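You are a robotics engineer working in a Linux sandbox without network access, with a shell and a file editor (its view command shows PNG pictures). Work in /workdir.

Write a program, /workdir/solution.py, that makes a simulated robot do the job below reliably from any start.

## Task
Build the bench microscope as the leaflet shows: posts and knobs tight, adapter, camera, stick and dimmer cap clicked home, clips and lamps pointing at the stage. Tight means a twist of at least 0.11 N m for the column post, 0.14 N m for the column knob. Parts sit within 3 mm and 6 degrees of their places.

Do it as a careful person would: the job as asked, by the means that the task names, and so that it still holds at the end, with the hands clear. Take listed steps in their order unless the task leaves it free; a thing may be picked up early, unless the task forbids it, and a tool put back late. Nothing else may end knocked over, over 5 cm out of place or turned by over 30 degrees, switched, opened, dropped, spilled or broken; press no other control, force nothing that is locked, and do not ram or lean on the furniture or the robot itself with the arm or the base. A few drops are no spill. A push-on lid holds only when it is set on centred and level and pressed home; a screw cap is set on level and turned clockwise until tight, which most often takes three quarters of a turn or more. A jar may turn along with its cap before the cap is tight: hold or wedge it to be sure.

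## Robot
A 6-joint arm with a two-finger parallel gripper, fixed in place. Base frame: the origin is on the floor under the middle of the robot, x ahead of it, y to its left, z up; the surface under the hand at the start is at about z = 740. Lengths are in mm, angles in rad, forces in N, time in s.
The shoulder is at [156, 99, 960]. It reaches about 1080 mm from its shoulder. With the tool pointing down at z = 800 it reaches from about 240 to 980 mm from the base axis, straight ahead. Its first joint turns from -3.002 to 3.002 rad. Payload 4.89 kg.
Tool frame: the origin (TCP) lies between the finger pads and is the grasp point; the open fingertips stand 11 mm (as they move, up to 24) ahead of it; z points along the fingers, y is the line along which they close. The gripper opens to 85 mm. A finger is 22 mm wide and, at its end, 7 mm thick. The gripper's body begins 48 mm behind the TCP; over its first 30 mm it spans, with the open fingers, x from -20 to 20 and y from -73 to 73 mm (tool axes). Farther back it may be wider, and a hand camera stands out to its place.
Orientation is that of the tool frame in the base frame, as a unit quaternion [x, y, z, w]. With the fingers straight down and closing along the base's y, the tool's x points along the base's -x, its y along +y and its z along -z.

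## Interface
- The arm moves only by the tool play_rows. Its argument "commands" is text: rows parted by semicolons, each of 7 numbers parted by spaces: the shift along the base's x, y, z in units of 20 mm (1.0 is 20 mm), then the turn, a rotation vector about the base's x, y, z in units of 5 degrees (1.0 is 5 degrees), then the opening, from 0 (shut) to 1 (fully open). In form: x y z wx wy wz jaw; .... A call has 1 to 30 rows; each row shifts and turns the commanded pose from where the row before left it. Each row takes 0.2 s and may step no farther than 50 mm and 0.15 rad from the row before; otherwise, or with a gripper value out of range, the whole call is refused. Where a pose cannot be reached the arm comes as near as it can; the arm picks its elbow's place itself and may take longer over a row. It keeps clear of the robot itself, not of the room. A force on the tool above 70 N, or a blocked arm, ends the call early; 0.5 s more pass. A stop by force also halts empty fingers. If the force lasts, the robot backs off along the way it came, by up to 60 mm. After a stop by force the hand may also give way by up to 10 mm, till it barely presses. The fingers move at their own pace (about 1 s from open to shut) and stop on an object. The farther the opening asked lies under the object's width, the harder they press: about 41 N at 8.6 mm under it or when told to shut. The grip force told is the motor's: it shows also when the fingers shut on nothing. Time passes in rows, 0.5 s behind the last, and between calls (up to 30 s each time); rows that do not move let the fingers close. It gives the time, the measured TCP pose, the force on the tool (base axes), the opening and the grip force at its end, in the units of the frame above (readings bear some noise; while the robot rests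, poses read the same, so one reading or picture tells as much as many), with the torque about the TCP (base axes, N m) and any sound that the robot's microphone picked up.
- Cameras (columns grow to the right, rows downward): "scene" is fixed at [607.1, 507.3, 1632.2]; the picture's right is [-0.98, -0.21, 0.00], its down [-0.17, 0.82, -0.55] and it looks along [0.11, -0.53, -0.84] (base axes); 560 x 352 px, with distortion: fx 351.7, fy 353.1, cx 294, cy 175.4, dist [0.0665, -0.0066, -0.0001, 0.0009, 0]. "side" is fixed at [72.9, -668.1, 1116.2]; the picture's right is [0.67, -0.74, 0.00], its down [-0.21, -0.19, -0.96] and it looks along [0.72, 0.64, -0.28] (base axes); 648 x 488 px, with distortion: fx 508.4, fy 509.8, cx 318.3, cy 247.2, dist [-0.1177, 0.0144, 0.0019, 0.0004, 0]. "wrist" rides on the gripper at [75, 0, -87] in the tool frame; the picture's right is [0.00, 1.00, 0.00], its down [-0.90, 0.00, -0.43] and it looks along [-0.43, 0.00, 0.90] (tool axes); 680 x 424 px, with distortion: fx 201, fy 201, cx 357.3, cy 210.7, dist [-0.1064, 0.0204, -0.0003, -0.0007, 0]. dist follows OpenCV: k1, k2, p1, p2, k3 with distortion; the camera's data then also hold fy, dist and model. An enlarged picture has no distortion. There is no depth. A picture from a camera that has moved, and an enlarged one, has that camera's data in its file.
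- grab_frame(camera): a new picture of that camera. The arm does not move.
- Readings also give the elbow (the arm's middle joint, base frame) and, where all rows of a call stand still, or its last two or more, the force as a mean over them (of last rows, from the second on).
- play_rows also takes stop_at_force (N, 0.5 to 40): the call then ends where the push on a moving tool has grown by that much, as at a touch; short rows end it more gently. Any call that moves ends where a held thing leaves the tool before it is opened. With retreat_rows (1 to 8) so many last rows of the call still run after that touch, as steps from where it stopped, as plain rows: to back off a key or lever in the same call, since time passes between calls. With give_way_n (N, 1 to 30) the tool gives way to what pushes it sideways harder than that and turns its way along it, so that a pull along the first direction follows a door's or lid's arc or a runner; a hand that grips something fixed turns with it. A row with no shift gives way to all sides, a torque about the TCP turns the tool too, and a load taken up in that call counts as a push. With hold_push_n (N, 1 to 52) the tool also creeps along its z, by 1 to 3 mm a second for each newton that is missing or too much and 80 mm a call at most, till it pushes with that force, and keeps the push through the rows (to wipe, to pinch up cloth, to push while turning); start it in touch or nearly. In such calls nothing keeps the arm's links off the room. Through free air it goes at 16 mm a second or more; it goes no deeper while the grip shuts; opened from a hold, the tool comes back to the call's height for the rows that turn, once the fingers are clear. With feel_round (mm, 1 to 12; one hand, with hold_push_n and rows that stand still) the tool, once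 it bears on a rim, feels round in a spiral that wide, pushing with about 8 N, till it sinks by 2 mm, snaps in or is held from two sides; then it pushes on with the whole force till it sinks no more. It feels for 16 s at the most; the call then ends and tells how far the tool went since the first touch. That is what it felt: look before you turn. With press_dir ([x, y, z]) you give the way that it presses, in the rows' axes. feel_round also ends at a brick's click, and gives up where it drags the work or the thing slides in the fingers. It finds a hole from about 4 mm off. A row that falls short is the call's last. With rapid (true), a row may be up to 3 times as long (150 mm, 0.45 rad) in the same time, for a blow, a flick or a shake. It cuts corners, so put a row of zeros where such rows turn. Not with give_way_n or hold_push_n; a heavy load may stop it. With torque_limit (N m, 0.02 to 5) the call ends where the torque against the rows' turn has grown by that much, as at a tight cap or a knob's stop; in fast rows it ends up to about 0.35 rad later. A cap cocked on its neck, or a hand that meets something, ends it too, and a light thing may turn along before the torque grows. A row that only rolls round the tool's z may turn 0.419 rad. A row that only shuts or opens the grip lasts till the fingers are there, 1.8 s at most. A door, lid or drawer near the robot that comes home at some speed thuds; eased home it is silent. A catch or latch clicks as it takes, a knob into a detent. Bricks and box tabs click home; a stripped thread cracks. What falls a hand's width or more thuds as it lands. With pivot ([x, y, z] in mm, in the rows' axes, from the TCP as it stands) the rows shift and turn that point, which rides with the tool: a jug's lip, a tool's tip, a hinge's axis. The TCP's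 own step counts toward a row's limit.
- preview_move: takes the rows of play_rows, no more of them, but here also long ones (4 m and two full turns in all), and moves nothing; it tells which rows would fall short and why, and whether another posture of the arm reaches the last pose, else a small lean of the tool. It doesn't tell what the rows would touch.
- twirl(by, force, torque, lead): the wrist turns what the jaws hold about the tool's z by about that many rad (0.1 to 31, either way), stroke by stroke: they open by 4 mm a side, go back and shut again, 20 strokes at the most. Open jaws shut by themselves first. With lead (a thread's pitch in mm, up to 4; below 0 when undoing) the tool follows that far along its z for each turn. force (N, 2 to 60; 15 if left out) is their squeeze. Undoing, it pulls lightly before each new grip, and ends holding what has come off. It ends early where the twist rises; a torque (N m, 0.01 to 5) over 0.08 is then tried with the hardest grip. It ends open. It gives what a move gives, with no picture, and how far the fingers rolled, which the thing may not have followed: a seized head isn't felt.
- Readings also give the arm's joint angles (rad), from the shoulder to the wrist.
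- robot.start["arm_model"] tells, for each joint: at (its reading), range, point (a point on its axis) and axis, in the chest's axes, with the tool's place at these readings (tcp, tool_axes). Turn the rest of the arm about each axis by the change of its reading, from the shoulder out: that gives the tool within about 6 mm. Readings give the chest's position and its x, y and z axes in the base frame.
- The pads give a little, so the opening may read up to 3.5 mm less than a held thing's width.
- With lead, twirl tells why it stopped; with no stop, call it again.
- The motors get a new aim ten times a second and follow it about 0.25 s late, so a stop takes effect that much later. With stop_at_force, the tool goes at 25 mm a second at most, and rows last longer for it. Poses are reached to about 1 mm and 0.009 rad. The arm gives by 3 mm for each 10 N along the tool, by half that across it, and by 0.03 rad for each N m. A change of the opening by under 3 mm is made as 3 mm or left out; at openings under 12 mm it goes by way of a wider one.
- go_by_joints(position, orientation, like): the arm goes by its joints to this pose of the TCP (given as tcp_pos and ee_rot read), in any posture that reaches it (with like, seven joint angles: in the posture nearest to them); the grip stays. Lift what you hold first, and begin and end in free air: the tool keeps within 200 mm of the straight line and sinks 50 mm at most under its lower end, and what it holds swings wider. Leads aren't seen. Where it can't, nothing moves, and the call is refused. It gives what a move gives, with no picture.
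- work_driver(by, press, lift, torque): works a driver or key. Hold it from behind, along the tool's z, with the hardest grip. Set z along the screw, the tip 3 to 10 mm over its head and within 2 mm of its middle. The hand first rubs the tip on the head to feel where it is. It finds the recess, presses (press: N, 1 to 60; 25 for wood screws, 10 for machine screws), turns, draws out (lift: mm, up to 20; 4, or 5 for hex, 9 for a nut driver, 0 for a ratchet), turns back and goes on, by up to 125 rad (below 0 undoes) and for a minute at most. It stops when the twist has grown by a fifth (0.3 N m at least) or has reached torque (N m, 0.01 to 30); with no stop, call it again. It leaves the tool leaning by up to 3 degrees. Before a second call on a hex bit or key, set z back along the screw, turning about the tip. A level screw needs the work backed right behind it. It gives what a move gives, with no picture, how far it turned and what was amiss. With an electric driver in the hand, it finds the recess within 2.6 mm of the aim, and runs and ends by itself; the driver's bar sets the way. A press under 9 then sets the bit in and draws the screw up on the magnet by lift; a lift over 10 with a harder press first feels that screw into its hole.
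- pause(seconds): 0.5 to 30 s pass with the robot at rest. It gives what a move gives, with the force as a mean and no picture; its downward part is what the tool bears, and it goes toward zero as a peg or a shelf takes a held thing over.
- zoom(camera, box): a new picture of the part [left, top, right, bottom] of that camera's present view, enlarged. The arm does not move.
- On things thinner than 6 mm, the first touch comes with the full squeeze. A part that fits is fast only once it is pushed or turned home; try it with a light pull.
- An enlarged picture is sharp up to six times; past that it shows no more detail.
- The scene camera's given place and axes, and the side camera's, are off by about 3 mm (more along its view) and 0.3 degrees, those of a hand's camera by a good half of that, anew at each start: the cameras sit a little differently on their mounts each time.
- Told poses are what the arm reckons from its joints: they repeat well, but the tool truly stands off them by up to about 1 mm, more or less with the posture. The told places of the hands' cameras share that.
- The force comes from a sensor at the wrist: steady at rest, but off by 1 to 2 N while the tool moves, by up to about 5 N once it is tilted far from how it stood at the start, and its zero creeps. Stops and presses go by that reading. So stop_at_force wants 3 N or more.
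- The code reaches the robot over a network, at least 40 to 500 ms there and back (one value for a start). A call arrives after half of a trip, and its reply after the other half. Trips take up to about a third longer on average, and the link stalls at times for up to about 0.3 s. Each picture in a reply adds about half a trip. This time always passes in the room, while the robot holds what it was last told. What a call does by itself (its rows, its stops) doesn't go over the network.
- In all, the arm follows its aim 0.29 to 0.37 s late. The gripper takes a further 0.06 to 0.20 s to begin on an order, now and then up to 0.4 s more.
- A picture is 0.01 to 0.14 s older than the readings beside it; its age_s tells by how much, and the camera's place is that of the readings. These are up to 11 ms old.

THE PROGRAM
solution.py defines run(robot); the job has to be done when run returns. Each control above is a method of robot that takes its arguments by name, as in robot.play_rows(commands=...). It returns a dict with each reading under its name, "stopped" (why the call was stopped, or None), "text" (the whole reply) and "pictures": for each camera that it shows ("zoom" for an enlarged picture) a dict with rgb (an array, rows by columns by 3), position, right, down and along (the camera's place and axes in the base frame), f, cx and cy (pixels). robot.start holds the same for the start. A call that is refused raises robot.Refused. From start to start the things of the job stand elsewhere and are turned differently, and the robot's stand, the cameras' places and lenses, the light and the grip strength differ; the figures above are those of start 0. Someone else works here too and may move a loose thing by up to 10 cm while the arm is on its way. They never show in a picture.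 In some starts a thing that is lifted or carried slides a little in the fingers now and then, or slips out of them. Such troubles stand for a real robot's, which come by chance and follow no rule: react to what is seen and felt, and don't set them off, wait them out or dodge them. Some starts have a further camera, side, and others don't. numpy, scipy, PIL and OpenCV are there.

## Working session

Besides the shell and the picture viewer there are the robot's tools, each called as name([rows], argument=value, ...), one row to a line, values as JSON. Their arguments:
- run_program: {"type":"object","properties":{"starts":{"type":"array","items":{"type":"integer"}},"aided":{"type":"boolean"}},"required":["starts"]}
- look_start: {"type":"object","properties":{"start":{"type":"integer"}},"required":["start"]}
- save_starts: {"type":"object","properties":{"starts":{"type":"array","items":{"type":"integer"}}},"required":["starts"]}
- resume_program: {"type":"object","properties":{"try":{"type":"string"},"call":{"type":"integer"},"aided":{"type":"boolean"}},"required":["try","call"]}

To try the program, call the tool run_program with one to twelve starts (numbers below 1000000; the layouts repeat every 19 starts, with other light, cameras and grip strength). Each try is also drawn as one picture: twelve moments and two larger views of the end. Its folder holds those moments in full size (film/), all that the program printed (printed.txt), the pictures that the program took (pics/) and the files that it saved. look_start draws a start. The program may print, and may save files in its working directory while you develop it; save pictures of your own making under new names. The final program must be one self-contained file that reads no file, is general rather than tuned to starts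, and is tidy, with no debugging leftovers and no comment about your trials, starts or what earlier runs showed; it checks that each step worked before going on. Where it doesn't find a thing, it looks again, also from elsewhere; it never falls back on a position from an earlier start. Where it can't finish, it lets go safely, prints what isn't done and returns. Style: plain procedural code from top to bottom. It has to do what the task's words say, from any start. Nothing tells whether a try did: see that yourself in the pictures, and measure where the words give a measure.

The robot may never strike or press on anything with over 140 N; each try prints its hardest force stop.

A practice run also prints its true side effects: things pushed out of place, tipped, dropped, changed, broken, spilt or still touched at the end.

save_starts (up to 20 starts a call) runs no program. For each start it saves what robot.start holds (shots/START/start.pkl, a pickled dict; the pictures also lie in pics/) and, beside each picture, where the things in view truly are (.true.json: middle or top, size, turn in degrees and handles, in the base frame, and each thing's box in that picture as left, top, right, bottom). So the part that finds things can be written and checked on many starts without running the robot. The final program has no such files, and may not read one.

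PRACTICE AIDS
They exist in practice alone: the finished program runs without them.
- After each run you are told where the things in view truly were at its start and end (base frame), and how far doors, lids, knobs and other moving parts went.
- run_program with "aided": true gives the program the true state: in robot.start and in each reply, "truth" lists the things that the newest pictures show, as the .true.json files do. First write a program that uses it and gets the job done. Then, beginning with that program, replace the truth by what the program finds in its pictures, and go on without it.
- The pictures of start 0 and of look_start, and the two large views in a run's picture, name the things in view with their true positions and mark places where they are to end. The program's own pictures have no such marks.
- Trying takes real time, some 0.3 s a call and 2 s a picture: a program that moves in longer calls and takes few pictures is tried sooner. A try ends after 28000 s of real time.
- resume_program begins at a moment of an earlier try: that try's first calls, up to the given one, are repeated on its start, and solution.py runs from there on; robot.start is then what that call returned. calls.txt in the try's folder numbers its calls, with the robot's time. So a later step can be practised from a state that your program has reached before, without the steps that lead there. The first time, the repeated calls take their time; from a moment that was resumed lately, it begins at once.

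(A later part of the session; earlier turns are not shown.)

```bash
cd /workdir; cat dev/10_head.py dev/20_solids.py dev/40_arm.py dev/x1.py
```

```text
"""Builds the bench microscope of the leaflet.

Every part is described as a set of convex solids. The same description serves to find the
part in the wrist camera's pictures and to plan grasps that touch nothing else.
Lengths are in mm, forces in N. Poses are 4x4 matrices in the robot's base frame.
"""
import math
from types import SimpleNamespace as Record

import cv2
import numpy as np
from scipy import ndimage
from scipy.spatial import ConvexHull, cKDTree
from scipy.spatial.transform import Rotation

X, Y, Z = np.eye(3)
DOWN = np.diag([-1.0, 1.0, -1.0])


# ---------------------------------------------------------------- geometry

def vec(*values):
    return np.array(values, float)


def unit(v):
    return v / np.maximum(np.linalg.norm(v, axis=-1, keepdims=True), 1e-12)


def turn(axis, degrees):
    return Rotation.from_rotvec(np.multiply.outer(np.radians(degrees), axis)).as_matrix()


def pose(place=(0, 0, 0), rotation=np.eye(3)):
    place, rotation = np.asarray(place, float), np.asarray(rotation, float)
    result = np.zeros(np.broadcast_shapes(place.shape[:-1], rotation.shape[:-2]) + (4, 4))
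    result[..., :3, :3], result[..., :3, 3], result[..., 3, 3] = rotation, place, 1
    return result


def inverse(T):
    back = np.swapaxes(T[..., :3, :3], -1, -2)
    return pose(-(back @ T[..., :3, 3:])[..., 0], back)


def apply(T, points):
    if np.ndim(points) == 1:
        return T[..., :3, :3] @ points + T[..., :3, 3]
    return points @ np.swapaxes(T[..., :3, :3], -1, -2) + T[..., None, :3, 3]


def shifted(T, offset):
    return pose(T[..., :3, 3] + offset, T[..., :3, :3])


def angle_between(a, b):
    return np.degrees(np.arccos(np.clip(np.sum(unit(a) * unit(b), -1), -1, 1)))


def rotation_onto(a, b):
    """The smallest rotation that takes direction a to direction b."""
    axis = np.cross(a, b)
    if np.linalg.norm(axis) < 1e-9:
        axis = np.cross(a, X if abs(unit(a)[0]) < 0.9 else Y)
    return turn(unit(axis), angle_between(a, b))


def heading(v):
    return np.degrees(np.arctan2(v[..., 1], v[..., 0]))


def wrapped(degrees, period=360):
    return (degrees + period / 2) % period - period / 2


def directions(count):
    """Directions spread evenly over the sphere."""
    k = np.arange(count) + 0.5
    z = 1 - 2 * k / count
    around = k * math.pi * (3 - math.sqrt(5))
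    return np.stack([np.sqrt(1 - z * z) * np.cos(around), np.sqrt(1 - z * z) * np.sin(around), z], 1)


# ---------------------------------------------------------------- solids

def solid(stuff, corners):
    hull = ConvexHull(corners)
    planes = hull.equations[np.unique(hull.equations.round(5), axis=0, return_index=True)[1]]
    middle = (corners.min(0) + corners.max(0)) / 2
    return dict(stuff=stuff, hull=hull, planes=planes, corners=corners[hull.vertices], middle=middle,
                radius=np.linalg.norm(corners - middle, axis=1).max())


def lathe(stuff, profile, at=(0, 0, 0), lean=np.eye(3), sides=40):
    """A convex body of revolution; the profile lists (diameter, height)."""
    a = np.arange(sides) * 2 * math.pi / sides
    rings = [np.stack([d / 2 * np.cos(a), d / 2 * np.sin(a), np.full(sides, z)], 1) for d, z in profile]
    return solid(stuff, np.vstack(rings) @ lean.T + at)


def rod(stuff, diameter, low, high, at=(0, 0, 0)):
    return lathe(stuff, [(diameter, low), (diameter, high)], at)


def disc(stuff, diameter, z, at=(0, 0, 0)):
    """A hole or mark on a face, seen as a flat patch."""
    return rod(stuff, diameter, z - 0.12, z + 0.12, at)


def block(stuff, xs, ys, zs, rounding=0.0):
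    """A box, its upright edges rounded."""
    a = np.radians(np.linspace(0, 90, 6))
    outline = [(x + sx * rounding * (math.cos(t) - 1), y + sy * rounding * (math.sin(t) - 1))
               for x, sx in zip(xs, (-1, 1)) for y, sy in zip(ys, (-1, 1)) for t in a]
    return solid(stuff, np.unique([(x, y, z) for x, y in outline for z in zs], axis=0).astype(float))


def depth_outside(solids, points):
    """For each point roughly its distance from the solids, negative inside."""
    return np.min([(points @ s['planes'][:, :3].T + s['planes'][:, 3]).max(-1) for s in solids], 0)


def hidden(solids, points, eye, margin=-0.05):
    """Which points the solids hide from the eye."""
    result = np.zeros(len(points), bool)
    rays = eye - points
    way = unit(rays)
    for s in solids:
        to_middle = s['middle'] - points
        near = np.sum(to_middle ** 2, 1) - np.sum(to_middle * way, 1) ** 2 < (s['radius'] + abs(margin)) ** 2
        near &= ~result
        if near.any():
            gap = points[near] @ s['planes'][:, :3].T + s['planes'][:, 3] - margin
            rate = rays[near] @ s['planes'][:, :3].T
            t = -gap / np.where(np.abs(rate) < 1e-9, 1e-9, rate)
            enter = np.where(rate <= -1e-9, t, 0).max(1)
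            leave = np.where(rate > -1e-9, t, 1).min(1)
            result[near] = np.maximum(enter, 0) < np.minimum(leave, 1)
    return result


def shape(solids, spacing=1.0):
    """Samples the edges and the skin of a set of solids."""
    edges, skin = [], []
    random = np.random.default_rng(0)
    for s in solids:
        hull, others = s['hull'], [o for o in solids if o is not s]
        for face, neighbours in enumerate(hull.neighbors):
            for k, other in enumerate(neighbours):
                n1, n2 = hull.equations[face, :3], hull.equations[other, :3]
                if other > face and n1 @ n2 < 0.99999:
                    a, b = hull.points[np.delete(hull.simplices[face], k)]
                    length = np.linalg.norm(b - a)
                    count = int(length / spacing + random.random())
                    for t in (np.arange(count) + 0.5) / max(count, 1):
                        edges.append([*(a + t * (b - a)), *((b - a) / length), *n1, *n2])
        triangles = hull.points[hull.simplices]
        areas = np.linalg.norm(np.cross(triangles[:, 1] - triangles[:, 0], triangles[:, 2] - triangles[:, 0]), axis=1)
        faces = random.choice(len(areas), int(areas.sum() / (8 * spacing ** 2)) + 4, p=areas / areas.sum())
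        points = np.einsum('nk,nkc->nc', random.dirichlet(np.ones(3), len(faces)), triangles[faces])
        bare = depth_outside(others, points) > 0.01 if others else np.ones(len(points), bool)
        skin += [(p, n, s['stuff']) for p, n in zip(points[bare], hull.equations[faces[bare], :3])]
    edges = np.array(edges)
    edges = edges[depth_outside(solids, edges[:, :3]) > -0.05]
    corners = np.vstack([s['corners'] for s in solids])
    middle = (corners.min(0) + corners.max(0)) / 2
    return dict(solids=solids, points=edges[:, :3], tangents=edges[:, 3:6], left=edges[:, 6:9], right=edges[:, 9:],
                crease=np.sum(edges[:, 6:9] * edges[:, 9:], 1) < 0.5, skin=np.array([s[0] for s in skin]),
                normals=np.array([s[1] for s in skin]), stuff=np.array([s[2] for s in skin]), corners=corners,
                middle=middle, radius=np.linalg.norm(corners - middle, axis=1).max(), outlines={})


def outline(model, eye, limit):
    """Indices of the edge samples that show from the eye, given in the model's frame."""
    rays = eye - model['points']
    left, right = np.sum(rays * model['left'], 1) > 0, np.sum(rays * model['right'], 1) > 0
    index = np.flatnonzero((left != right) | (model['crease'] & left))
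    index = thinned(index, 2 * limit)
    index = index[~hidden(model['solids'], model['points'][index], eye)]
    return thinned(index, limit)


def facing(model, eye, limit):
    """Indices of the skin samples that show from the eye."""
    index = np.flatnonzero(np.sum(unit(eye - model['skin']) * model['normals'], 1) > 0.35)
    index = thinned(index, 2 * limit)
    return thinned(index[~hidden(model['solids'], model['skin'][index], eye)], limit)


def thinned(index, limit):
    return index if len(index) <= limit else index[np.linspace(0, len(index) - 1, limit).astype(int)]


# ---------------------------------------------------------------- the arm

def read_arm(start):
    """Link lengths and joint ranges of the six-joint arm."""
    model = start['arm_model']
    points = np.array(model['point'])[[0, 1, 3, 4, 5, 6]] + start['chest position']
    tcp = np.array(model['tcp']) + start['chest position']
    across, along = np.array(model['axis'][1]), np.array(model['axis'][6])
    flat = np.eye(3) - np.outer(across, across)
    forward = -np.array(model['axis'][5])
    return Record(origin=vec(*points[0, :2], points[1, 2]), side=(points[4] - points[0]) @ across,
                  upper=np.linalg.norm(flat @ (points[2] - points[1])),
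                  fore=np.linalg.norm(flat @ (points[3] - points[2])),
                  wrist=(points[5] - points[4]) @ forward, hand=(tcp - points[4]) @ along,
                  ranges=np.array(model['range'])[[0, 1, 3, 4, 5, 6]])


def joints_for(arm, tools):
    """Joint angles for tool poses, elbow up, and whether they are comfortably within reach."""
    centre = tools[..., :3, 3] - arm.hand * tools[..., :3, 2] - arm.origin
    spread = np.maximum(np.linalg.norm(centre[..., :2], axis=-1), arm.side + 1)
    pan = np.arctan2(centre[..., 1], centre[..., 0]) - np.arcsin(arm.side / spread)
    rest = turn(Z, -np.degrees(pan)) @ tools[..., :3, :3] @ DOWN
    pitch = np.arctan2(rest[..., 0, 2], rest[..., 2, 2])
    swing = np.arcsin(np.clip(rest[..., 1, 2], -1, 1))
    roll = -np.arctan2(rest[..., 1, 0], rest[..., 1, 1])
    out = np.sqrt(spread ** 2 - arm.side ** 2) - arm.wrist * np.cos(pitch)
    up = centre[..., 2] + arm.wrist * np.sin(pitch)
    elbow = np.arccos(np.clip((out ** 2 + up ** 2 - arm.upper ** 2 - arm.fore ** 2) / (2 * arm.upper * arm.fore), -1, 1))
    lift = np.arctan2(out, up) - np.arctan2(arm.fore * np.sin(elbow), arm.upper + arm.fore * np.cos(elbow))
    joints = np.stack([pan, lift, elbow, lift + elbow - pitch, swing + math.pi / 2, roll], -1)
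    within = np.all((joints > arm.ranges[:, 0] + 0.12) & (joints < arm.ranges[:, 1] - 0.12), -1)
    return joints, within & (elbow > 0.3) & (np.abs(swing) < 1.15) & (np.abs(pitch) < 1.3)


def arm_points(arm, joints):
    """Elbow, both wrist joints, the wrist's centre and the tool's pose."""
    pan, lift, elbow, bend, swing, roll = np.degrees(np.moveaxis(joints, -1, 0))
    plane = turn(Z, pan)
    wrist = plane @ turn(Y, lift + elbow - bend)
    rotation = wrist @ turn(X, 90 - swing) @ DOWN @ turn(Z, roll)
    a = arm.origin + arm.upper * (plane @ turn(Y, lift))[..., 2]
    b = a + arm.fore * (plane @ turn(Y, lift + elbow))[..., 2]
    c = b + arm.side * plane[..., 1]
    d = c + arm.wrist * wrist[..., 0]
    return a, b, c, d, pose(d + arm.hand * rotation[..., 2], rotation)


import pickle, os, time
def note(job,r):
    job.tool=pose(r['tcp_pos'],Rotation.from_quat(r['ee_rot']).as_matrix()); job.reply=r; job.width=r['gripper_width']
    return r
def rows_for(job,path,jaw):
    rows=[];last=job.aim
    for T in path:
        d=T[:3,3]-last[:3,3]; w=Rotation.from_matrix(T[:3,:3]@last[:3,:3].T).as_rotvec()
        n=max(1,math.ceil(max(np.linalg.norm(d)/48,np.linalg.norm(w)/0.145)))
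        rows+=[' '.join('%.4f'%v for v in [*(d/n/20),*(np.degrees(w)/n/5),jaw/85])]*n
        last=T
    return rows
def follow(job,path,**kw):
    rows=rows_for(job,path,job.jaw)
    for k in range(0,len(rows),30):
        r=note(job,job.robot.play_rows(commands='; '.join(rows[k:k+30]),**kw))
        if r['stopped']: print('STOP',r['text']); job.aim=job.tool; return r
    job.aim=path[-1]
    if np.linalg.norm(job.aim[:3,3]-job.tool[:3,3])>3: print('short',job.aim[:3,3],r['text']); job.aim=job.tool
    return r
def swing(job,T):
    a,b=joints_for(job.arm,job.aim)[0],joints_for(job.arm,T)[0]
    d=np.linalg.norm(T[:3,3]-job.aim[:3,3]); n=max(1,math.ceil(max(d/42,abs((b-a)[5]-(b-a)[0])/0.13,np.radians(angle_between(T[:3,2],job.aim[:3,2]))/0.12)))
    t=np.arange(1,n+1)[:,None]/n
    path=arm_points(job.arm,a+(b-a)*t)[-1]; path[:,:3,3]=job.aim[:3,3]+(T[:3,3]-job.aim[:3,3])*t
    return follow(job,path)
def campose(c):
    u,_,vt=np.linalg.svd(np.stack([c['right'],c['down'],c['along']],1)); return pose(c['position'],u@vt)
def rawpix(job,P):
    c=job.lens; q=apply(inverse(job.tool@job.mount),np.atleast_2d(P))
    return cv2.projectPoints(q,np.zeros(3),np.zeros(3),np.array([[c['f'],0,c['cx']],[0,c['fy'],c['cy']],[0,0,1.]]),np.array(c['dist'],float))[0][:,0]
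def snap(job,P,times,name):
    u,v=rawpix(job,P)[0]; w,h=340/times,212/times
    u=np.clip(u,w,680-w); v=np.clip(v,h,424-h)
    r=job.robot.zoom(camera='wrist',box=[int(u-w),int(v-h),int(u+w),int(v+h)])
    pic=r['pictures']['zoom']; pic['tcp']=job.tool[:3,3]; pic['R']=job.tool[:3,:3]; pic['w']=job.width
    os.makedirs('my',exist_ok=True); pickle.dump(pic,open('my/%s.pkl'%name,'wb'))
    return pic
def setup(robot):
    job=Record(robot=robot,arm=read_arm(robot.start),jaw=85,lens=robot.start['pictures']['wrist']); note(job,robot.start); job.aim=job.tool
    job.mount=inverse(job.tool)@campose(job.lens)
    return job
def viewpose(job,P,dist,yaw,pitch):
    R=turn(Z,yaw)@turn(Y,-pitch)@DOWN
    return pose(P-dist*(R@job.mount[:3,2])-R@job.mount[:3,3],R)
```

```bash
cd /workdir; cat dev/geo.py dev/m1.py dev/m2.py dev/m3.py dev/mont.py dev/ortho.py; cat solution.py | tail -50
```

```text
# parametrised models for measuring
exec(open('/workdir/dev/10_head.py').read()); exec(open('/workdir/dev/20_solids.py').read())
import pickle
M='/workdir/runs/004_start0/my/'
def load(n,M=M):
    c=pickle.load(open(M+n+'.pkl','rb'))
    Rm=np.stack([c['right'],c['down'],c['along']],1); u,_,vt=np.linalg.svd(Rm)
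    v=dict(name=n,rgb=c['rgb'],told=pose(c['position'],u@vt),f=c['f'],cx=c['cx'],cy=c['cy'],tool=pose(c['tcp'],c['R']))
    v['T']=v['told'].copy()
    v['img']=cv2.GaussianBlur(c['rgb'].astype(np.float32),(0,0),0.8)
    return v
def project(v,P):
    q=apply(inverse(v['T']),P); return q[...,:2]/q[...,2:]*v['f']+vec(v['cx'],v['cy'])
def overlay(v,items,half=None,scale=2,centre=None):
    im=cv2.resize(v['rgb'][:,:,::-1],None,fx=scale,fy=scale,interpolation=cv2.INTER_CUBIC)
    im=(255*(im/255.)**0.6).astype(np.uint8)
    for m,T in items:
        i=outline(m,apply(inverse(T),v['T'][:3,3]),1500)
        uv=(project(v,apply(T,m['points'][i]))+0.5)*scale-0.5
        for a in uv:
            if abs(a).max()<5000: cv2.circle(im,(int(a[0]*16),int(a[1]*16)),10,(255,0,255),-1,cv2.LINE_AA,4)
    if half:
        m,T=items[0]
        c=(project(v,apply(T,m['middle'] if centre is None else centre))*scale).astype(int)
        im=cv2.copyMakeBorder(im,2000,2000,2000,2000,0)[c[1]+2000-half:c[1]+2000+half,c[0]+2000-half:c[0]+2000+half].copy()
    return im
def match(v,m,T,reach,limit=600):
    i=outline(m,apply(inverse(T),v['T'][:3,3]),limit)
    P=apply(T,m['points'][i]); uv=project(v,P); t=unit(project(v,P+0.1*m['tangents'][i]@T[:3,:3].T)-uv); n=t[:,::-1]*vec(1,-1)
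    H,W=v['img'].shape[:2]
    ok=(uv[:,0]>reach+3)&(uv[:,0]<W-reach-3)&(uv[:,1]>reach+3)&(uv[:,1]<H-reach-3)
    P,uv,t,n,i=P[ok],uv[ok],t[ok],n[ok],i[ok]
    if not len(P): return P,uv,n,np.zeros(0),np.zeros(0),i
    s=np.arange(-reach-1.5,reach+1.6,0.5)
    prof=0
    for k in (-1.5,0,1.5):
        g=(uv[:,None]+s[None,:,None]*n[:,None]+k*t[:,None]).astype(np.float32)
        prof=prof+cv2.remap(v['img'],g[...,0],g[...,1],cv2.INTER_LINEAR)/3
    g=np.linalg.norm(prof[:,2:]-prof[:,:-2],axis=2); s=s[1:-1]
    lum=prof[:,1:-1].mean(2)
    peak=(g[:,1:-1]>=g[:,:-2])&(g[:,1:-1]>g[:,2:])
    st=np.minimum(g[:,1:-1]/(lum.mean(1,keepdims=True)+30)/0.12,1)
    sc=np.where(peak,st*np.exp(-0.5*(s[1:-1]/(0.7*reach))**2),0)
    k=sc.argmax(1)+1; r=np.arange(len(k))
    a,b,c=g[r,k-1],g[r,k],g[r,k+1]
    d=s[k]+0.5*np.clip(0.5*(a-c)/np.minimum(a-2*b+c,-1e-6),-1,1)
    w=np.where(sc.max(1)>0,st[r,k-1],0)
    return P,uv,n,d,np.where(w>0.2,w,0),i
def twist(x,c):
    Rm=Rotation.from_rotvec(x[3:]).as_matrix(); return pose(c-Rm@c+x[:3],Rm)
def fit(views,m,T,reaches=(12,8,5,3,3,2,2),free=(1,1,1,1,1,1),viewshift=0.0):
    """pose + optional per-view shift"""
    for reach in reaches:
        c=apply(T,m['middle']); nv=len(views); N=6+3*nv
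        Js=[];ds=[];ws=[]
        for k,v in enumerate(views):
            P,uv,n,d,w,_=match(v,m,T,reach)
            if not len(P): continue
            q=apply(inverse(v['T']),P)
            gq=np.concatenate([n,-np.sum(n*q[:,:2],1,keepdims=True)/q[:,2:]],1)*v['f']/q[:,2:]
            gw=gq@v['T'][:3,:3].T
            J=np.zeros((len(P),N)); J[:,:3]=gw; J[:,3:6]=np.cross(P-c,gw); J[:,6+3*k:9+3*k]=-gw
            Js.append(J);ds.append(d);ws.append(w)
        J=np.vstack(Js);d=np.concatenate(ds);w=np.concatenate(ws)
        pr=np.r_[[1e-3 if f else 1e9 for f in free[:3]],[1. if f else 1e12 for f in free[3:]],np.full(3*nv,10/viewshift**2 if viewshift else 1e9)]
        x0=np.r_[np.zeros(6),np.concatenate([v.get('shift',np.zeros(3)) for v in views])]
        x=np.zeros(N)
        for it in range(5):
            r=d-J@x; ww=w/(1+(r/(0.3*reach))**2)**2
            x=np.linalg.solve(J.T@(J*ww[:,None])+np.diag(pr),J.T@(ww*d)-pr*x0*(viewshift>0))
        T=twist(x[:6],c)@T
        if viewshift:
            for k,v in enumerate(views):
                v['T'][:3,3]+=x[6+3*k:9+3*k]; v['shift']=v.get('shift',0)+x[6+3*k:9+3*k]
    r=d-J@x
    return T, np.mean(w/(1+(r/0.7)**2))
def tune(views,make,par,T,keys=None,steps=(0.5,0.25,0.12),**kw):
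    T,s=fit(views,make(**par),T,**kw)
    for st in steps:
        for k in keys or par:
            for sg in (1,-1):
                moved=False
                for _ in range(8):
                    p=dict(par); p[k]=round(p[k]+sg*st,2)
                    vs=[dict(v,T=v['T'].copy()) for v in views]
                    T2,s2=fit(vs,make(**p),T,reaches=(3,2,2),**kw)
                    if s2>s+1e-4:
                        par,T,s,moved=p,T2,s2,True
                        for a,b in zip(views,vs): a.update(b)
                    else: break
                if moved: break
    return par,T,s
def show(T): return '%s rot %s'%(T[:3,3].round(2),Rotation.from_matrix(T[:3,:3]).as_euler('ZYX',degrees=True).round(2))
def grid(ims,cols,out='/tmp/a.png'):
    import mont; mont.mont(ims,out,cols)
from geo import *
def base(L=190,W=180,cx=-17,cy=52,cd=7,lx=30,ly=74,ld=13,sx=70,sy=30,sh=12,dx=-71,dy=-62,dh=10,b0=-63.5,b1=29,by=33.5,bl=21.5,bh=3,bw=3):
    s=[block('cream',(-L/2,L/2),(-W/2,W/2),(-12,0))]
    for g in (-1,1):
        s+=[disc('black',cd,0,(cx,g*cy,0)),disc('black',ld,0,(lx,g*ly,0)),lathe('metal',[(6,0),(6,sh-1),(4,sh)],(sx,g*sy,0))]
        ys=sorted((g*by,g*(by-bw)))
        s+=[block('black',(b0,b0+bl),ys,(0,bh)),block('black',(b1-bl,b1),ys,(0,bh))]
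    s+=[block('black',(b0,b0+bw),(-by,by),(0,bh)),block('black',(b1-bw,b1),(-by,by),(0,bh)),lathe('metal',[(6,0),(6,dh-1),(4,dh)],(dx,dy,0))]
    return shape(s,1.5)
if __name__=='__main__':
    vs=[load(n+'_%d'%k) for n in('base','shaft','stud') for k in range(3)]
    m=base(); T,s=fit(vs,m,pose((717.5,-73,764)),viewshift=2); print(show(T),s,[v['shift'].round(1) for v in vs])
    grid([overlay(v,[(m,T)],scale=1) for v in vs],3)
from m1 import *
M5='/workdir/runs/005_start0/my/'
def handeye(vs,m,T,H=np.eye(4),reaches=(12,8,5,3,3,2,2),viewshift=0.0):
    for reach in reaches:
        c=T[:3,3]; nv=len(vs); N=12+3*nv; Js=[];ds=[];ws=[]
        for k,v in enumerate(vs):
            v['T']=shifted(v['told']@H,v.get('shift',0))
            P,uv,n,d,w,_=match(v,m,T,reach)
            q=apply(inverse(v['T']),P)
            gq=np.concatenate([n,-np.sum(n*q[:,:2],1,keepdims=True)/q[:,2:]],1)*v['f']/q[:,2:]
            gw=gq@v['T'][:3,:3].T
            J=np.zeros((len(P),N)); J[:,:3]=gw; J[:,3:6]=np.cross(P-c,gw); J[:,6:9]=-gq; J[:,9:12]=-np.cross(q,gq); J[:,12+3*k:15+3*k]=-gw
            Js.append(J);ds.append(d);ws.append(w)
        J=np.vstack(Js);d=np.concatenate(ds);w=np.concatenate(ws)
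        pr=np.r_[np.full(12,1e-3),np.full(3*nv,10/viewshift**2 if viewshift else 1e9)]
        x0=np.r_[np.zeros(12),np.concatenate([v.get('shift',np.zeros(3)) for v in vs])]
        x=np.zeros(N)
        for it in range(5):
            r=d-J@x; ww=w/(1+(r/(0.3*reach))**2)**2
            x=np.linalg.solve(J.T@(J*ww[:,None])+np.diag(pr),J.T@(ww*d)-pr*x0*(viewshift>0))
        T=twist(x[:6],c)@T; H=H@twist(x[6:12],np.zeros(3))
        for k,v in enumerate(vs):
            v['shift']=v.get('shift',0)+x[12+3*k:15+3*k]; v['T']=shifted(v['told']@H,v['shift'])
    return T,H,np.mean(w/(1+((d-J@x)/0.7)**2))
if __name__=='__main__':
    import inspect
    par={k:p.default for k,p in inspect.signature(base).parameters.items()}
    vs=[load('c%d_b'%k,M5) for k in range(14)]
    T,H,s=handeye(vs,base(),pose((719,-73,764))); print(show(T),show(H),s)
    par.update(cx=-18,dx=-72,dy=-63,by=34,b0=-65,ly=75)
    for it in range(2):
        par,T,s=tune(vs[::2],base,par,T,steps=(0.5,0.2) if it==0 else (0.2,),viewshift=0.5); print(par,s)
        T,H,s=handeye(vs,base(**par),T,H,reaches=(4,3,2,2),viewshift=0.5); print(show(T),show(H),s)
    print([v['shift'].round(1).tolist() for v in vs])
    pickle.dump((par,T,H),open('cal0.pkl','wb'))
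    va=[load('c%d_a'%k,M5) for k in range(14)]
    T,H,s=handeye(va,base(**par),T,H,reaches=(4,3,2,2),viewshift=0.5); print(show(T),show(H),s)
    print([v['shift'].round(1).tolist() for v in va])
from geo import *
import inspect, sys
_,TB,H=pickle.load(open('cal0.pkl','rb'))
def V(*names,M=M):
    vs=[load(n,M) for n in names]
    for v in vs: v['T']=v['told']@H
    return vs
def clip(pd=6,pl=10,cd=10,cl=18.3,lt=0.8,lw=8,lx=35.5,kd=13,top=31):
    return shape([lathe('metal',[(pd-2,0),(pd,1),(pd,pl)]),rod('metal',cd,pl,cl),block('metal',(-4,lx),(-lw/2,lw/2),(cl,cl+lt)),lathe('black',[(kd,cl+lt),(kd,top-1),(kd-2,top)])],0.5)
def lamp(pd=12,pl=10,cd=18,cl=26,cc=29,sd=8,hz=60,hx=0,a=20,hd=16,h0=-11,h1=17,ch=4,cd2=10):
    lean=turn(Y,90+a)
    return shape([lathe('metal',[(pd-2,0),(pd,1),(pd,pl)]),lathe('metal',[(cd,pl),(cd,cl),(sd,cc)]),rod('metal',sd,cl,hz),lathe('black',[(cd2,h0),(hd,h0+ch),(hd,h1)],(hx,0,hz),lean)],0.7)
def tube(d=26,i=17,h=74): return shape([rod('black',d,0,h),disc('black',i,h),disc('black',i,0)])
def post(d=16,h=93,c=1.5,sd=6,top=105): return shape([lathe('metal',[(d,0),(d,h-c),(d-2*c,h)]),lathe('metal',[(sd,h),(sd,top-1),(sd-2,top)])])
def knob(d0=19,h0=11,d1=28,h=23.5,c=2,cc=2): return shape([rod('blue',d0,0,h0),lathe('blue',[(d1,h0),(d1,h-c),(d1-2*cc,h)])],0.6)
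def ring(d0=42,h0=20,d1=58,h=32,i=33,y0=23,y1=29): return shape([rod('black',d0,0,h0),rod('black',d1,h0,h),rod('yellow',d1+0.2,y0,y1),disc('black',i,h)])
def adapter(d0=34,h0=14,d1=22,h=22,c=1.5,i=15): return shape([rod('gold',d0,0,h0),lathe('gold',[(d1,h0),(d1,h-c),(d1-2*c,h)]),disc('black',i,h)],0.6)
def cap(d=22,h=16,c=1): return shape([lathe('orange',[(d,0),(d,h-c),(d-2*c,h)])],0.6)
def cam(w=50,l=50,z0=8,z1=38,r=4,cd=30,sx=9,sy=18,sh=8): return shape([rod('black',cd,0,z0),block('red',(-w/2,w/2),(-l/2,l/2),(z0,z1),r),block('metal',(-sx/2,sx/2),(-sy/2,sy/2),(z1,z1+sh))])
def stick(w=17,t=8,z0=14,z1=46,r=2.5): return shape([block('green',(-t/2,t/2),(-w/2,w/2),(z0,z1),r)],0.6)
def monitor(w=80,t=12,z0=22,z1=78,tw=26,tt=6,s0=31,s1=75,sw=74): return shape([block('cream',(-t/2,t/2),(-w/2,w/2),(z0,z1),1.5),block('black',(-tt/2,tt/2),(-tw/2,tw/2),(12,z0)),block('navy',(-t/2-0.2,0),(-sw/2,sw/2),(s0,s1))])
def plate(l=84,w=60,h=8,r=3): return shape([block('sky',(-l/2,l/2),(-w/2,w/2),(0,h),r)])
def arm(h=22,rx=-87,ro=55,ri=43,bw=30,cw=86,c0=-16,c1=16,hy=30.4,hd=17,a0=-30,ay=69,sx=-22.5,sy=55,sw=30,st=14,sh=12):
    return shape([rod('cream',ro,0,h,(rx,0,0)),disc('none',ri,h,(rx,0,0)),block('cream',(rx+ri/2+1,c0+1),(-bw/2,bw/2),(0,h-0.2)),block('cream',(c0,c1),(-cw/2,cw/2),(0,h)),
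      disc('black',hd,h,(0,hy,0)),disc('black',hd,h,(0,-hy,0)),block('cream',(a0,c0),(0,ay),(0,h-0.1)),block('black',(sx-st/2,sx+st/2),(sy-sw/2,sy+sw/2),(h,h+sh))])
def rack(l=80,w=30,h=14,hy=22.5,hd=7): return shape([block('grey',(-w/2,w/2),(-l/2,l/2),(0,h)),disc('black',hd,h,(0,hy,0)),disc('black',hd,h,(0,-hy,0))])
def lens(d0=30,h0=46,d1=42,h1=74,d2=20,h=84,c=2): return shape([lathe('black',[(d0-2*c,0),(d0,c),(d0,h0)]),rod('black',d1,h0,h1),rod('black',d2,h1,h)])
def t3(n): return [n+'_%d'%k for k in range(3)]
def lying(c,zdir,xdir,mid):
    z=unit(vec(*zdir)); x=unit(vec(*xdir)-z*(z@vec(*xdir))); R=np.stack([x,np.cross(z,x),z],1); return pose(vec(*c)-R@vec(*mid),R)
JOBS=dict(
 clip=(clip,t3('clipA'),lying((584,151,753.5),(1,-0.17,0),(0.17,1,0),(14.5,0,15.5)),(1,)*6),
 clipB=(clip,t3('clipB'),lying((657,246,753.5),(1,0.19,0),(-0.19,1,0),(14.5,0,15.5)),(1,)*6),
 lamp=(lamp,['lamp_0','lamp_1','monitor_1','monitor_2'],pose((879.5,-299,748),turn(Z,65)),(1,1,0,0,0,1)),
 lampL=(lamp,['lampL_0','lampL_1','stick_1','adapter_1'],lying((806,-444,749),(-1,-0.16,0),(0.16,-1,0),(3,0,36)),(1,)*6),
 tube=(tube,['tube_1','tube_2','post_1','post_2'],pose((922,169,740)),(1,1,0,0,0,0)),
 post=(post,['post_1','post_2','tube_1','arm_0'],pose((855,206,748)),(1,1,0,0,0,0)),
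 knob=(knob,t3('knob')+['clipB_2'],pose((742,221,748)),(1,1,0,0,0,0)),
 ring=(ring,t3('ring'),pose((755,-220,748)),(1,1,0,0,0,0)),
 adapter=(adapter,t3('adapter'),pose((754,-377,748)),(1,1,0,0,0,0)),
 cap=(cap,t3('cap'),pose((602,-306,748)),(1,1,0,0,0,0)),
 cam=(cam,t3('cam')+['cap_1'],pose((598,-236,748),turn(Z,107)),(1,1,0,0,0,1)),
 stick=(stick,t3('stick')+['cap_2'],pose((635,-387,748)),(1,1,0,0,0,1)),
 monitor=(monitor,['monitor_1','monitor_2','lamp_1','lamp_2'],pose((847,-232,748)),(1,1,0,0,0,1)),
 plate=(plate,t3('plate'),pose((650,93,756),turn(Z,2)),(1,1,0,0,0,1)),
 arm=(arm,t3('arm')+['post_1'],pose((858,90,748)),(1,1,0,0,0,1)),
 rack=(rack,t3('cliphold'),pose((622,210,748)),(1,1,0,0,0,1)),
 rack2=(lambda l=100,w=26,h=12,hy=30,hd=13: rack(l,w,h,hy,hd),['lamphold_1','lamphold_2','lampL_0','lamp_0'],pose((848,-352,748)),(1,1,0,0,0,1)),
 lens=(lens,['lens_1','lens_2'],lying((943,-408,761),(0.99,-0.1,0.12),(0,1,0),(0,0,42)),(1,)*6))
if __name__=='__main__':
    ims=[]
    for j in sys.argv[2:]:
        make,names,T,free=JOBS[j]; vs=V(*names)
        par={k:p.default for k,p in inspect.signature(make).parameters.items()}
        T,s=fit(vs,make(),T,reaches=(20,12,8,5,3,2),free=free)
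        if int(sys.argv[1]): par,T,s=tune(vs,make,par,T,steps=(1.5,0.6,0.25,0.1),free=free)
        print(j,par,show(T),round(s,2))
        m=make(**par)
        for v in (vs+vs)[:4]:
            sc=min(3,0.95*200/(m['radius']*v['f']/np.linalg.norm(v['T'][:3,3]-T[:3,3])))
            ims.append(overlay(v,[(m,T)],200,sc))
    grid(ims,4)
import sys, cv2, numpy as np
def mont(files,out,cols=3,scale=1.0,label=True):
    ims=[cv2.imread(f) if isinstance(f,str) else f for f in files]
    h=max(i.shape[0] for i in ims); w=max(i.shape[1] for i in ims)
    o=[]
    for f,i in zip(files,ims):
        c=np.zeros((h,w,3),np.uint8); c[:i.shape[0],:i.shape[1]]=i
        if scale!=1: c=cv2.resize(c,None,fx=scale,fy=scale,interpolation=cv2.INTER_AREA)
        if label and isinstance(f,str): cv2.putText(c,f.split('/')[-1][:-4],(3,14),0,0.5,(0,255,255),1)
        o.append(c)
    while len(o)%cols: o.append(np.zeros_like(o[0]))
    cv2.imwrite(out,np.vstack([np.hstack(o[k:k+cols]) for k in range(0,len(o),cols)]))
if __name__=='__main__':
    mont(sys.argv[4:],sys.argv[1],int(sys.argv[2]),float(sys.argv[3]))
from geo import *
import mont
def ortho(i):
    B,th,_=pickle.load(open(f'../data/{i}/truth.pkl','rb'))
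    xs,ys=np.meshgrid(np.arange(-200,300,1.25),np.arange(-440,480,1.25),indexing='ij')
    P=np.stack([xs,ys,0*xs-18],-1).reshape(-1,3)+B
    best=np.full(len(P),1e9); out=np.zeros((len(P),3),np.uint8)
    for k in range(8):
        for c in 'slr':
            v=load(f'{c}{k}',f'../data/{i}/'); uv=project(v,P); q=apply(inverse(v['T']),P)
            ok=(uv[:,0]>0)&(uv[:,0]<679)&(uv[:,1]>0)&(uv[:,1]<423)&(q[:,1]/q[:,2]<0.12)
            d=np.linalg.norm((P-v['T'][:3,3])[:,:2],axis=1)-(c!='s'); ok&=d<best
            best[ok]=d[ok]; out[ok]=v['rgb'][uv[ok,1].round().astype(int),uv[ok,0].round().astype(int),::-1]
    im=out.reshape(xs.shape+(3,)); cv2.putText(im,str(i),(5,25),0,1,(0,0,255),2); return im
ims=[ortho(i) for i in range(19)]
mont.mont(ims[:10],'/tmp/a.png',2); mont.mont(ims[10:],'/tmp/b.png',2)
    for k in range(0,len(rows),30):
        r=note(job,job.robot.play_rows(commands='; '.join(rows[k:k+30]),**kw))
        if r['stopped']: print('STOP',r['text']); job.aim=job.tool; return r
    job.aim=path[-1]
    if np.linalg.norm(job.aim[:3,3]-job.tool[:3,3])>3: print('short',job.aim[:3,3],r['text']); job.aim=job.tool
    return r
def swing(job,T):
    a,b=joints_for(job.arm,job.aim)[0],joints_for(job.arm,T)[0]
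    d=np.linalg.norm(T[:3,3]-job.aim[:3,3]); n=max(1,math.ceil(max(d/42,abs((b-a)[5]-(b-a)[0])/0.13,np.radians(angle_between(T[:3,2],job.aim[:3,2]))/0.12)))
    t=np.arange(1,n+1)[:,None]/n
    path=arm_points(job.arm,a+(b-a)*t)[-1]; path[:,:3,3]=job.aim[:3,3]+(T[:3,3]-job.aim[:3,3])*t
    return follow(job,path)
def campose(c):
    u,_,vt=np.linalg.svd(np.stack([c['right'],c['down'],c['along']],1)); return pose(c['position'],u@vt)
def rawpix(job,P):
    c=job.lens; q=apply(inverse(job.tool@job.mount),np.atleast_2d(P))
    return cv2.projectPoints(q,np.zeros(3),np.zeros(3),np.array([[c['f'],0,c['cx']],[0,c['fy'],c['cy']],[0,0,1.]]),np.array(c['dist'],float))[0][:,0]
def snap(job,P,times,name):
    u,v=rawpix(job,P)[0]; w,h=340/times,212/times
    u=np.clip(u,w,680-w); v=np.clip(v,h,424-h)
    r=job.robot.zoom(camera='wrist',box=[int(u-w),int(v-h),int(u+w),int(v+h)])
    pic=r['pictures']['zoom']; pic['tcp']=job.tool[:3,3]; pic['R']=job.tool[:3,:3]; pic['w']=job.width
    os.makedirs('my',exist_ok=True); pickle.dump(pic,open('my/%s.pkl'%name,'wb'))
    return pic
def setup(robot):
    job=Record(robot=robot,arm=read_arm(robot.start),jaw=85,lens=robot.start['pictures']['wrist']); note(job,robot.start); job.aim=job.tool
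    job.mount=inverse(job.tool)@campose(job.lens)
    return job
def viewpose(job,P,dist,yaw,pitch):
    R=turn(Z,yaw)@turn(Y,-pitch)@DOWN
    return pose(P-dist*(R@job.mount[:3,2])-R@job.mount[:3,3],R)
def run(robot):
    job=setup(robot)
    th=robot.start['truth']
    B=vec(*[t for t in th if t['name']=='small monitor'][0]['centre'])+vec(-127.5,159.6,0); B[2]=766
    os.makedirs('my',exist_ok=True); pickle.dump((B,th,job.mount),open('my/truth.pkl','wb'))
    swing(job,pose((480,0,1100),DOWN)); snap(job,vec(680,0,750),1.3,'over')
    k=0
    for x,ys in [(-150,(-330,-110,110,330)),(70,(330,110,-110,-330))]:
        for y in ys:
            T=pose(B+vec(x+75,y,290),DOWN)
            while not joints_for(job.arm,T)[1]: T=shifted(T,(-10,0,0))
            swing(job,T)
            snap(job,B+vec(30,y*0.75,-20),1.9,'s%d'%k)
            snap(job,B+vec(20,y*0.8-150,-20),2.6,'l%d'%k)
            snap(job,B+vec(20,y*0.8+150,-20),2.6,'r%d'%k)
            k+=1
    for k,(yaw,pitch,dist) in enumerate([(-110,-15,260),(0,25,280),(0,-15,250),(100,10,260)]):
        T=viewpose(job,B,dist,yaw,pitch)
        if joints_for(job.arm,T)[1]: swing(job,T); snap(job,B,2.6*dist/300,'c%d'%k)
```

View /workdir/start0/pics/000_scene.png

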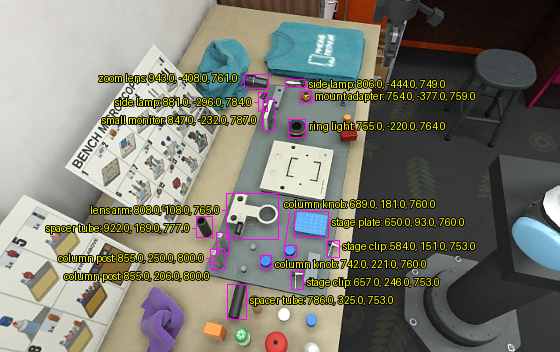

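```bash
cd /workdir/dev; export OMP_NUM_THREADS=1 OPENBLAS_NUM_THREADS=1
sed -i "s/(uv\[:,0\]<679)&(uv\[:,1\]>0)&(uv\[:,1\]<423)/(uv[:,0]<v['rgb'].shape[1]-1)\&(uv[:,1]>0)\&(uv[:,1]<v['rgb'].shape[0]-1)/" ortho.py
sed -i "s/^mont.mont.*/for k in range(0,19,6): mont.mont(ims[k:k+6],'\/tmp\/o%d.png'%(k\/\/6),2)/" ortho.py
time python3 ortho.py; ls -la /tmp/o*.png
```

```text
-rw-r--r-- 1 agent agent 2483179 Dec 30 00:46 /tmp/o0.png
-rw-r--r-- 1 agent agent 2424857 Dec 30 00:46 /tmp/o1.png
-rw-r--r-- 1 agent agent 2375715 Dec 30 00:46 /tmp/o2.png
-rw-r--r-- 1 agent agent  415196 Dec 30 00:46 /tmp/o3.png
real	0m12.510s
user	0m10.889s
sys	0m1.038s
```

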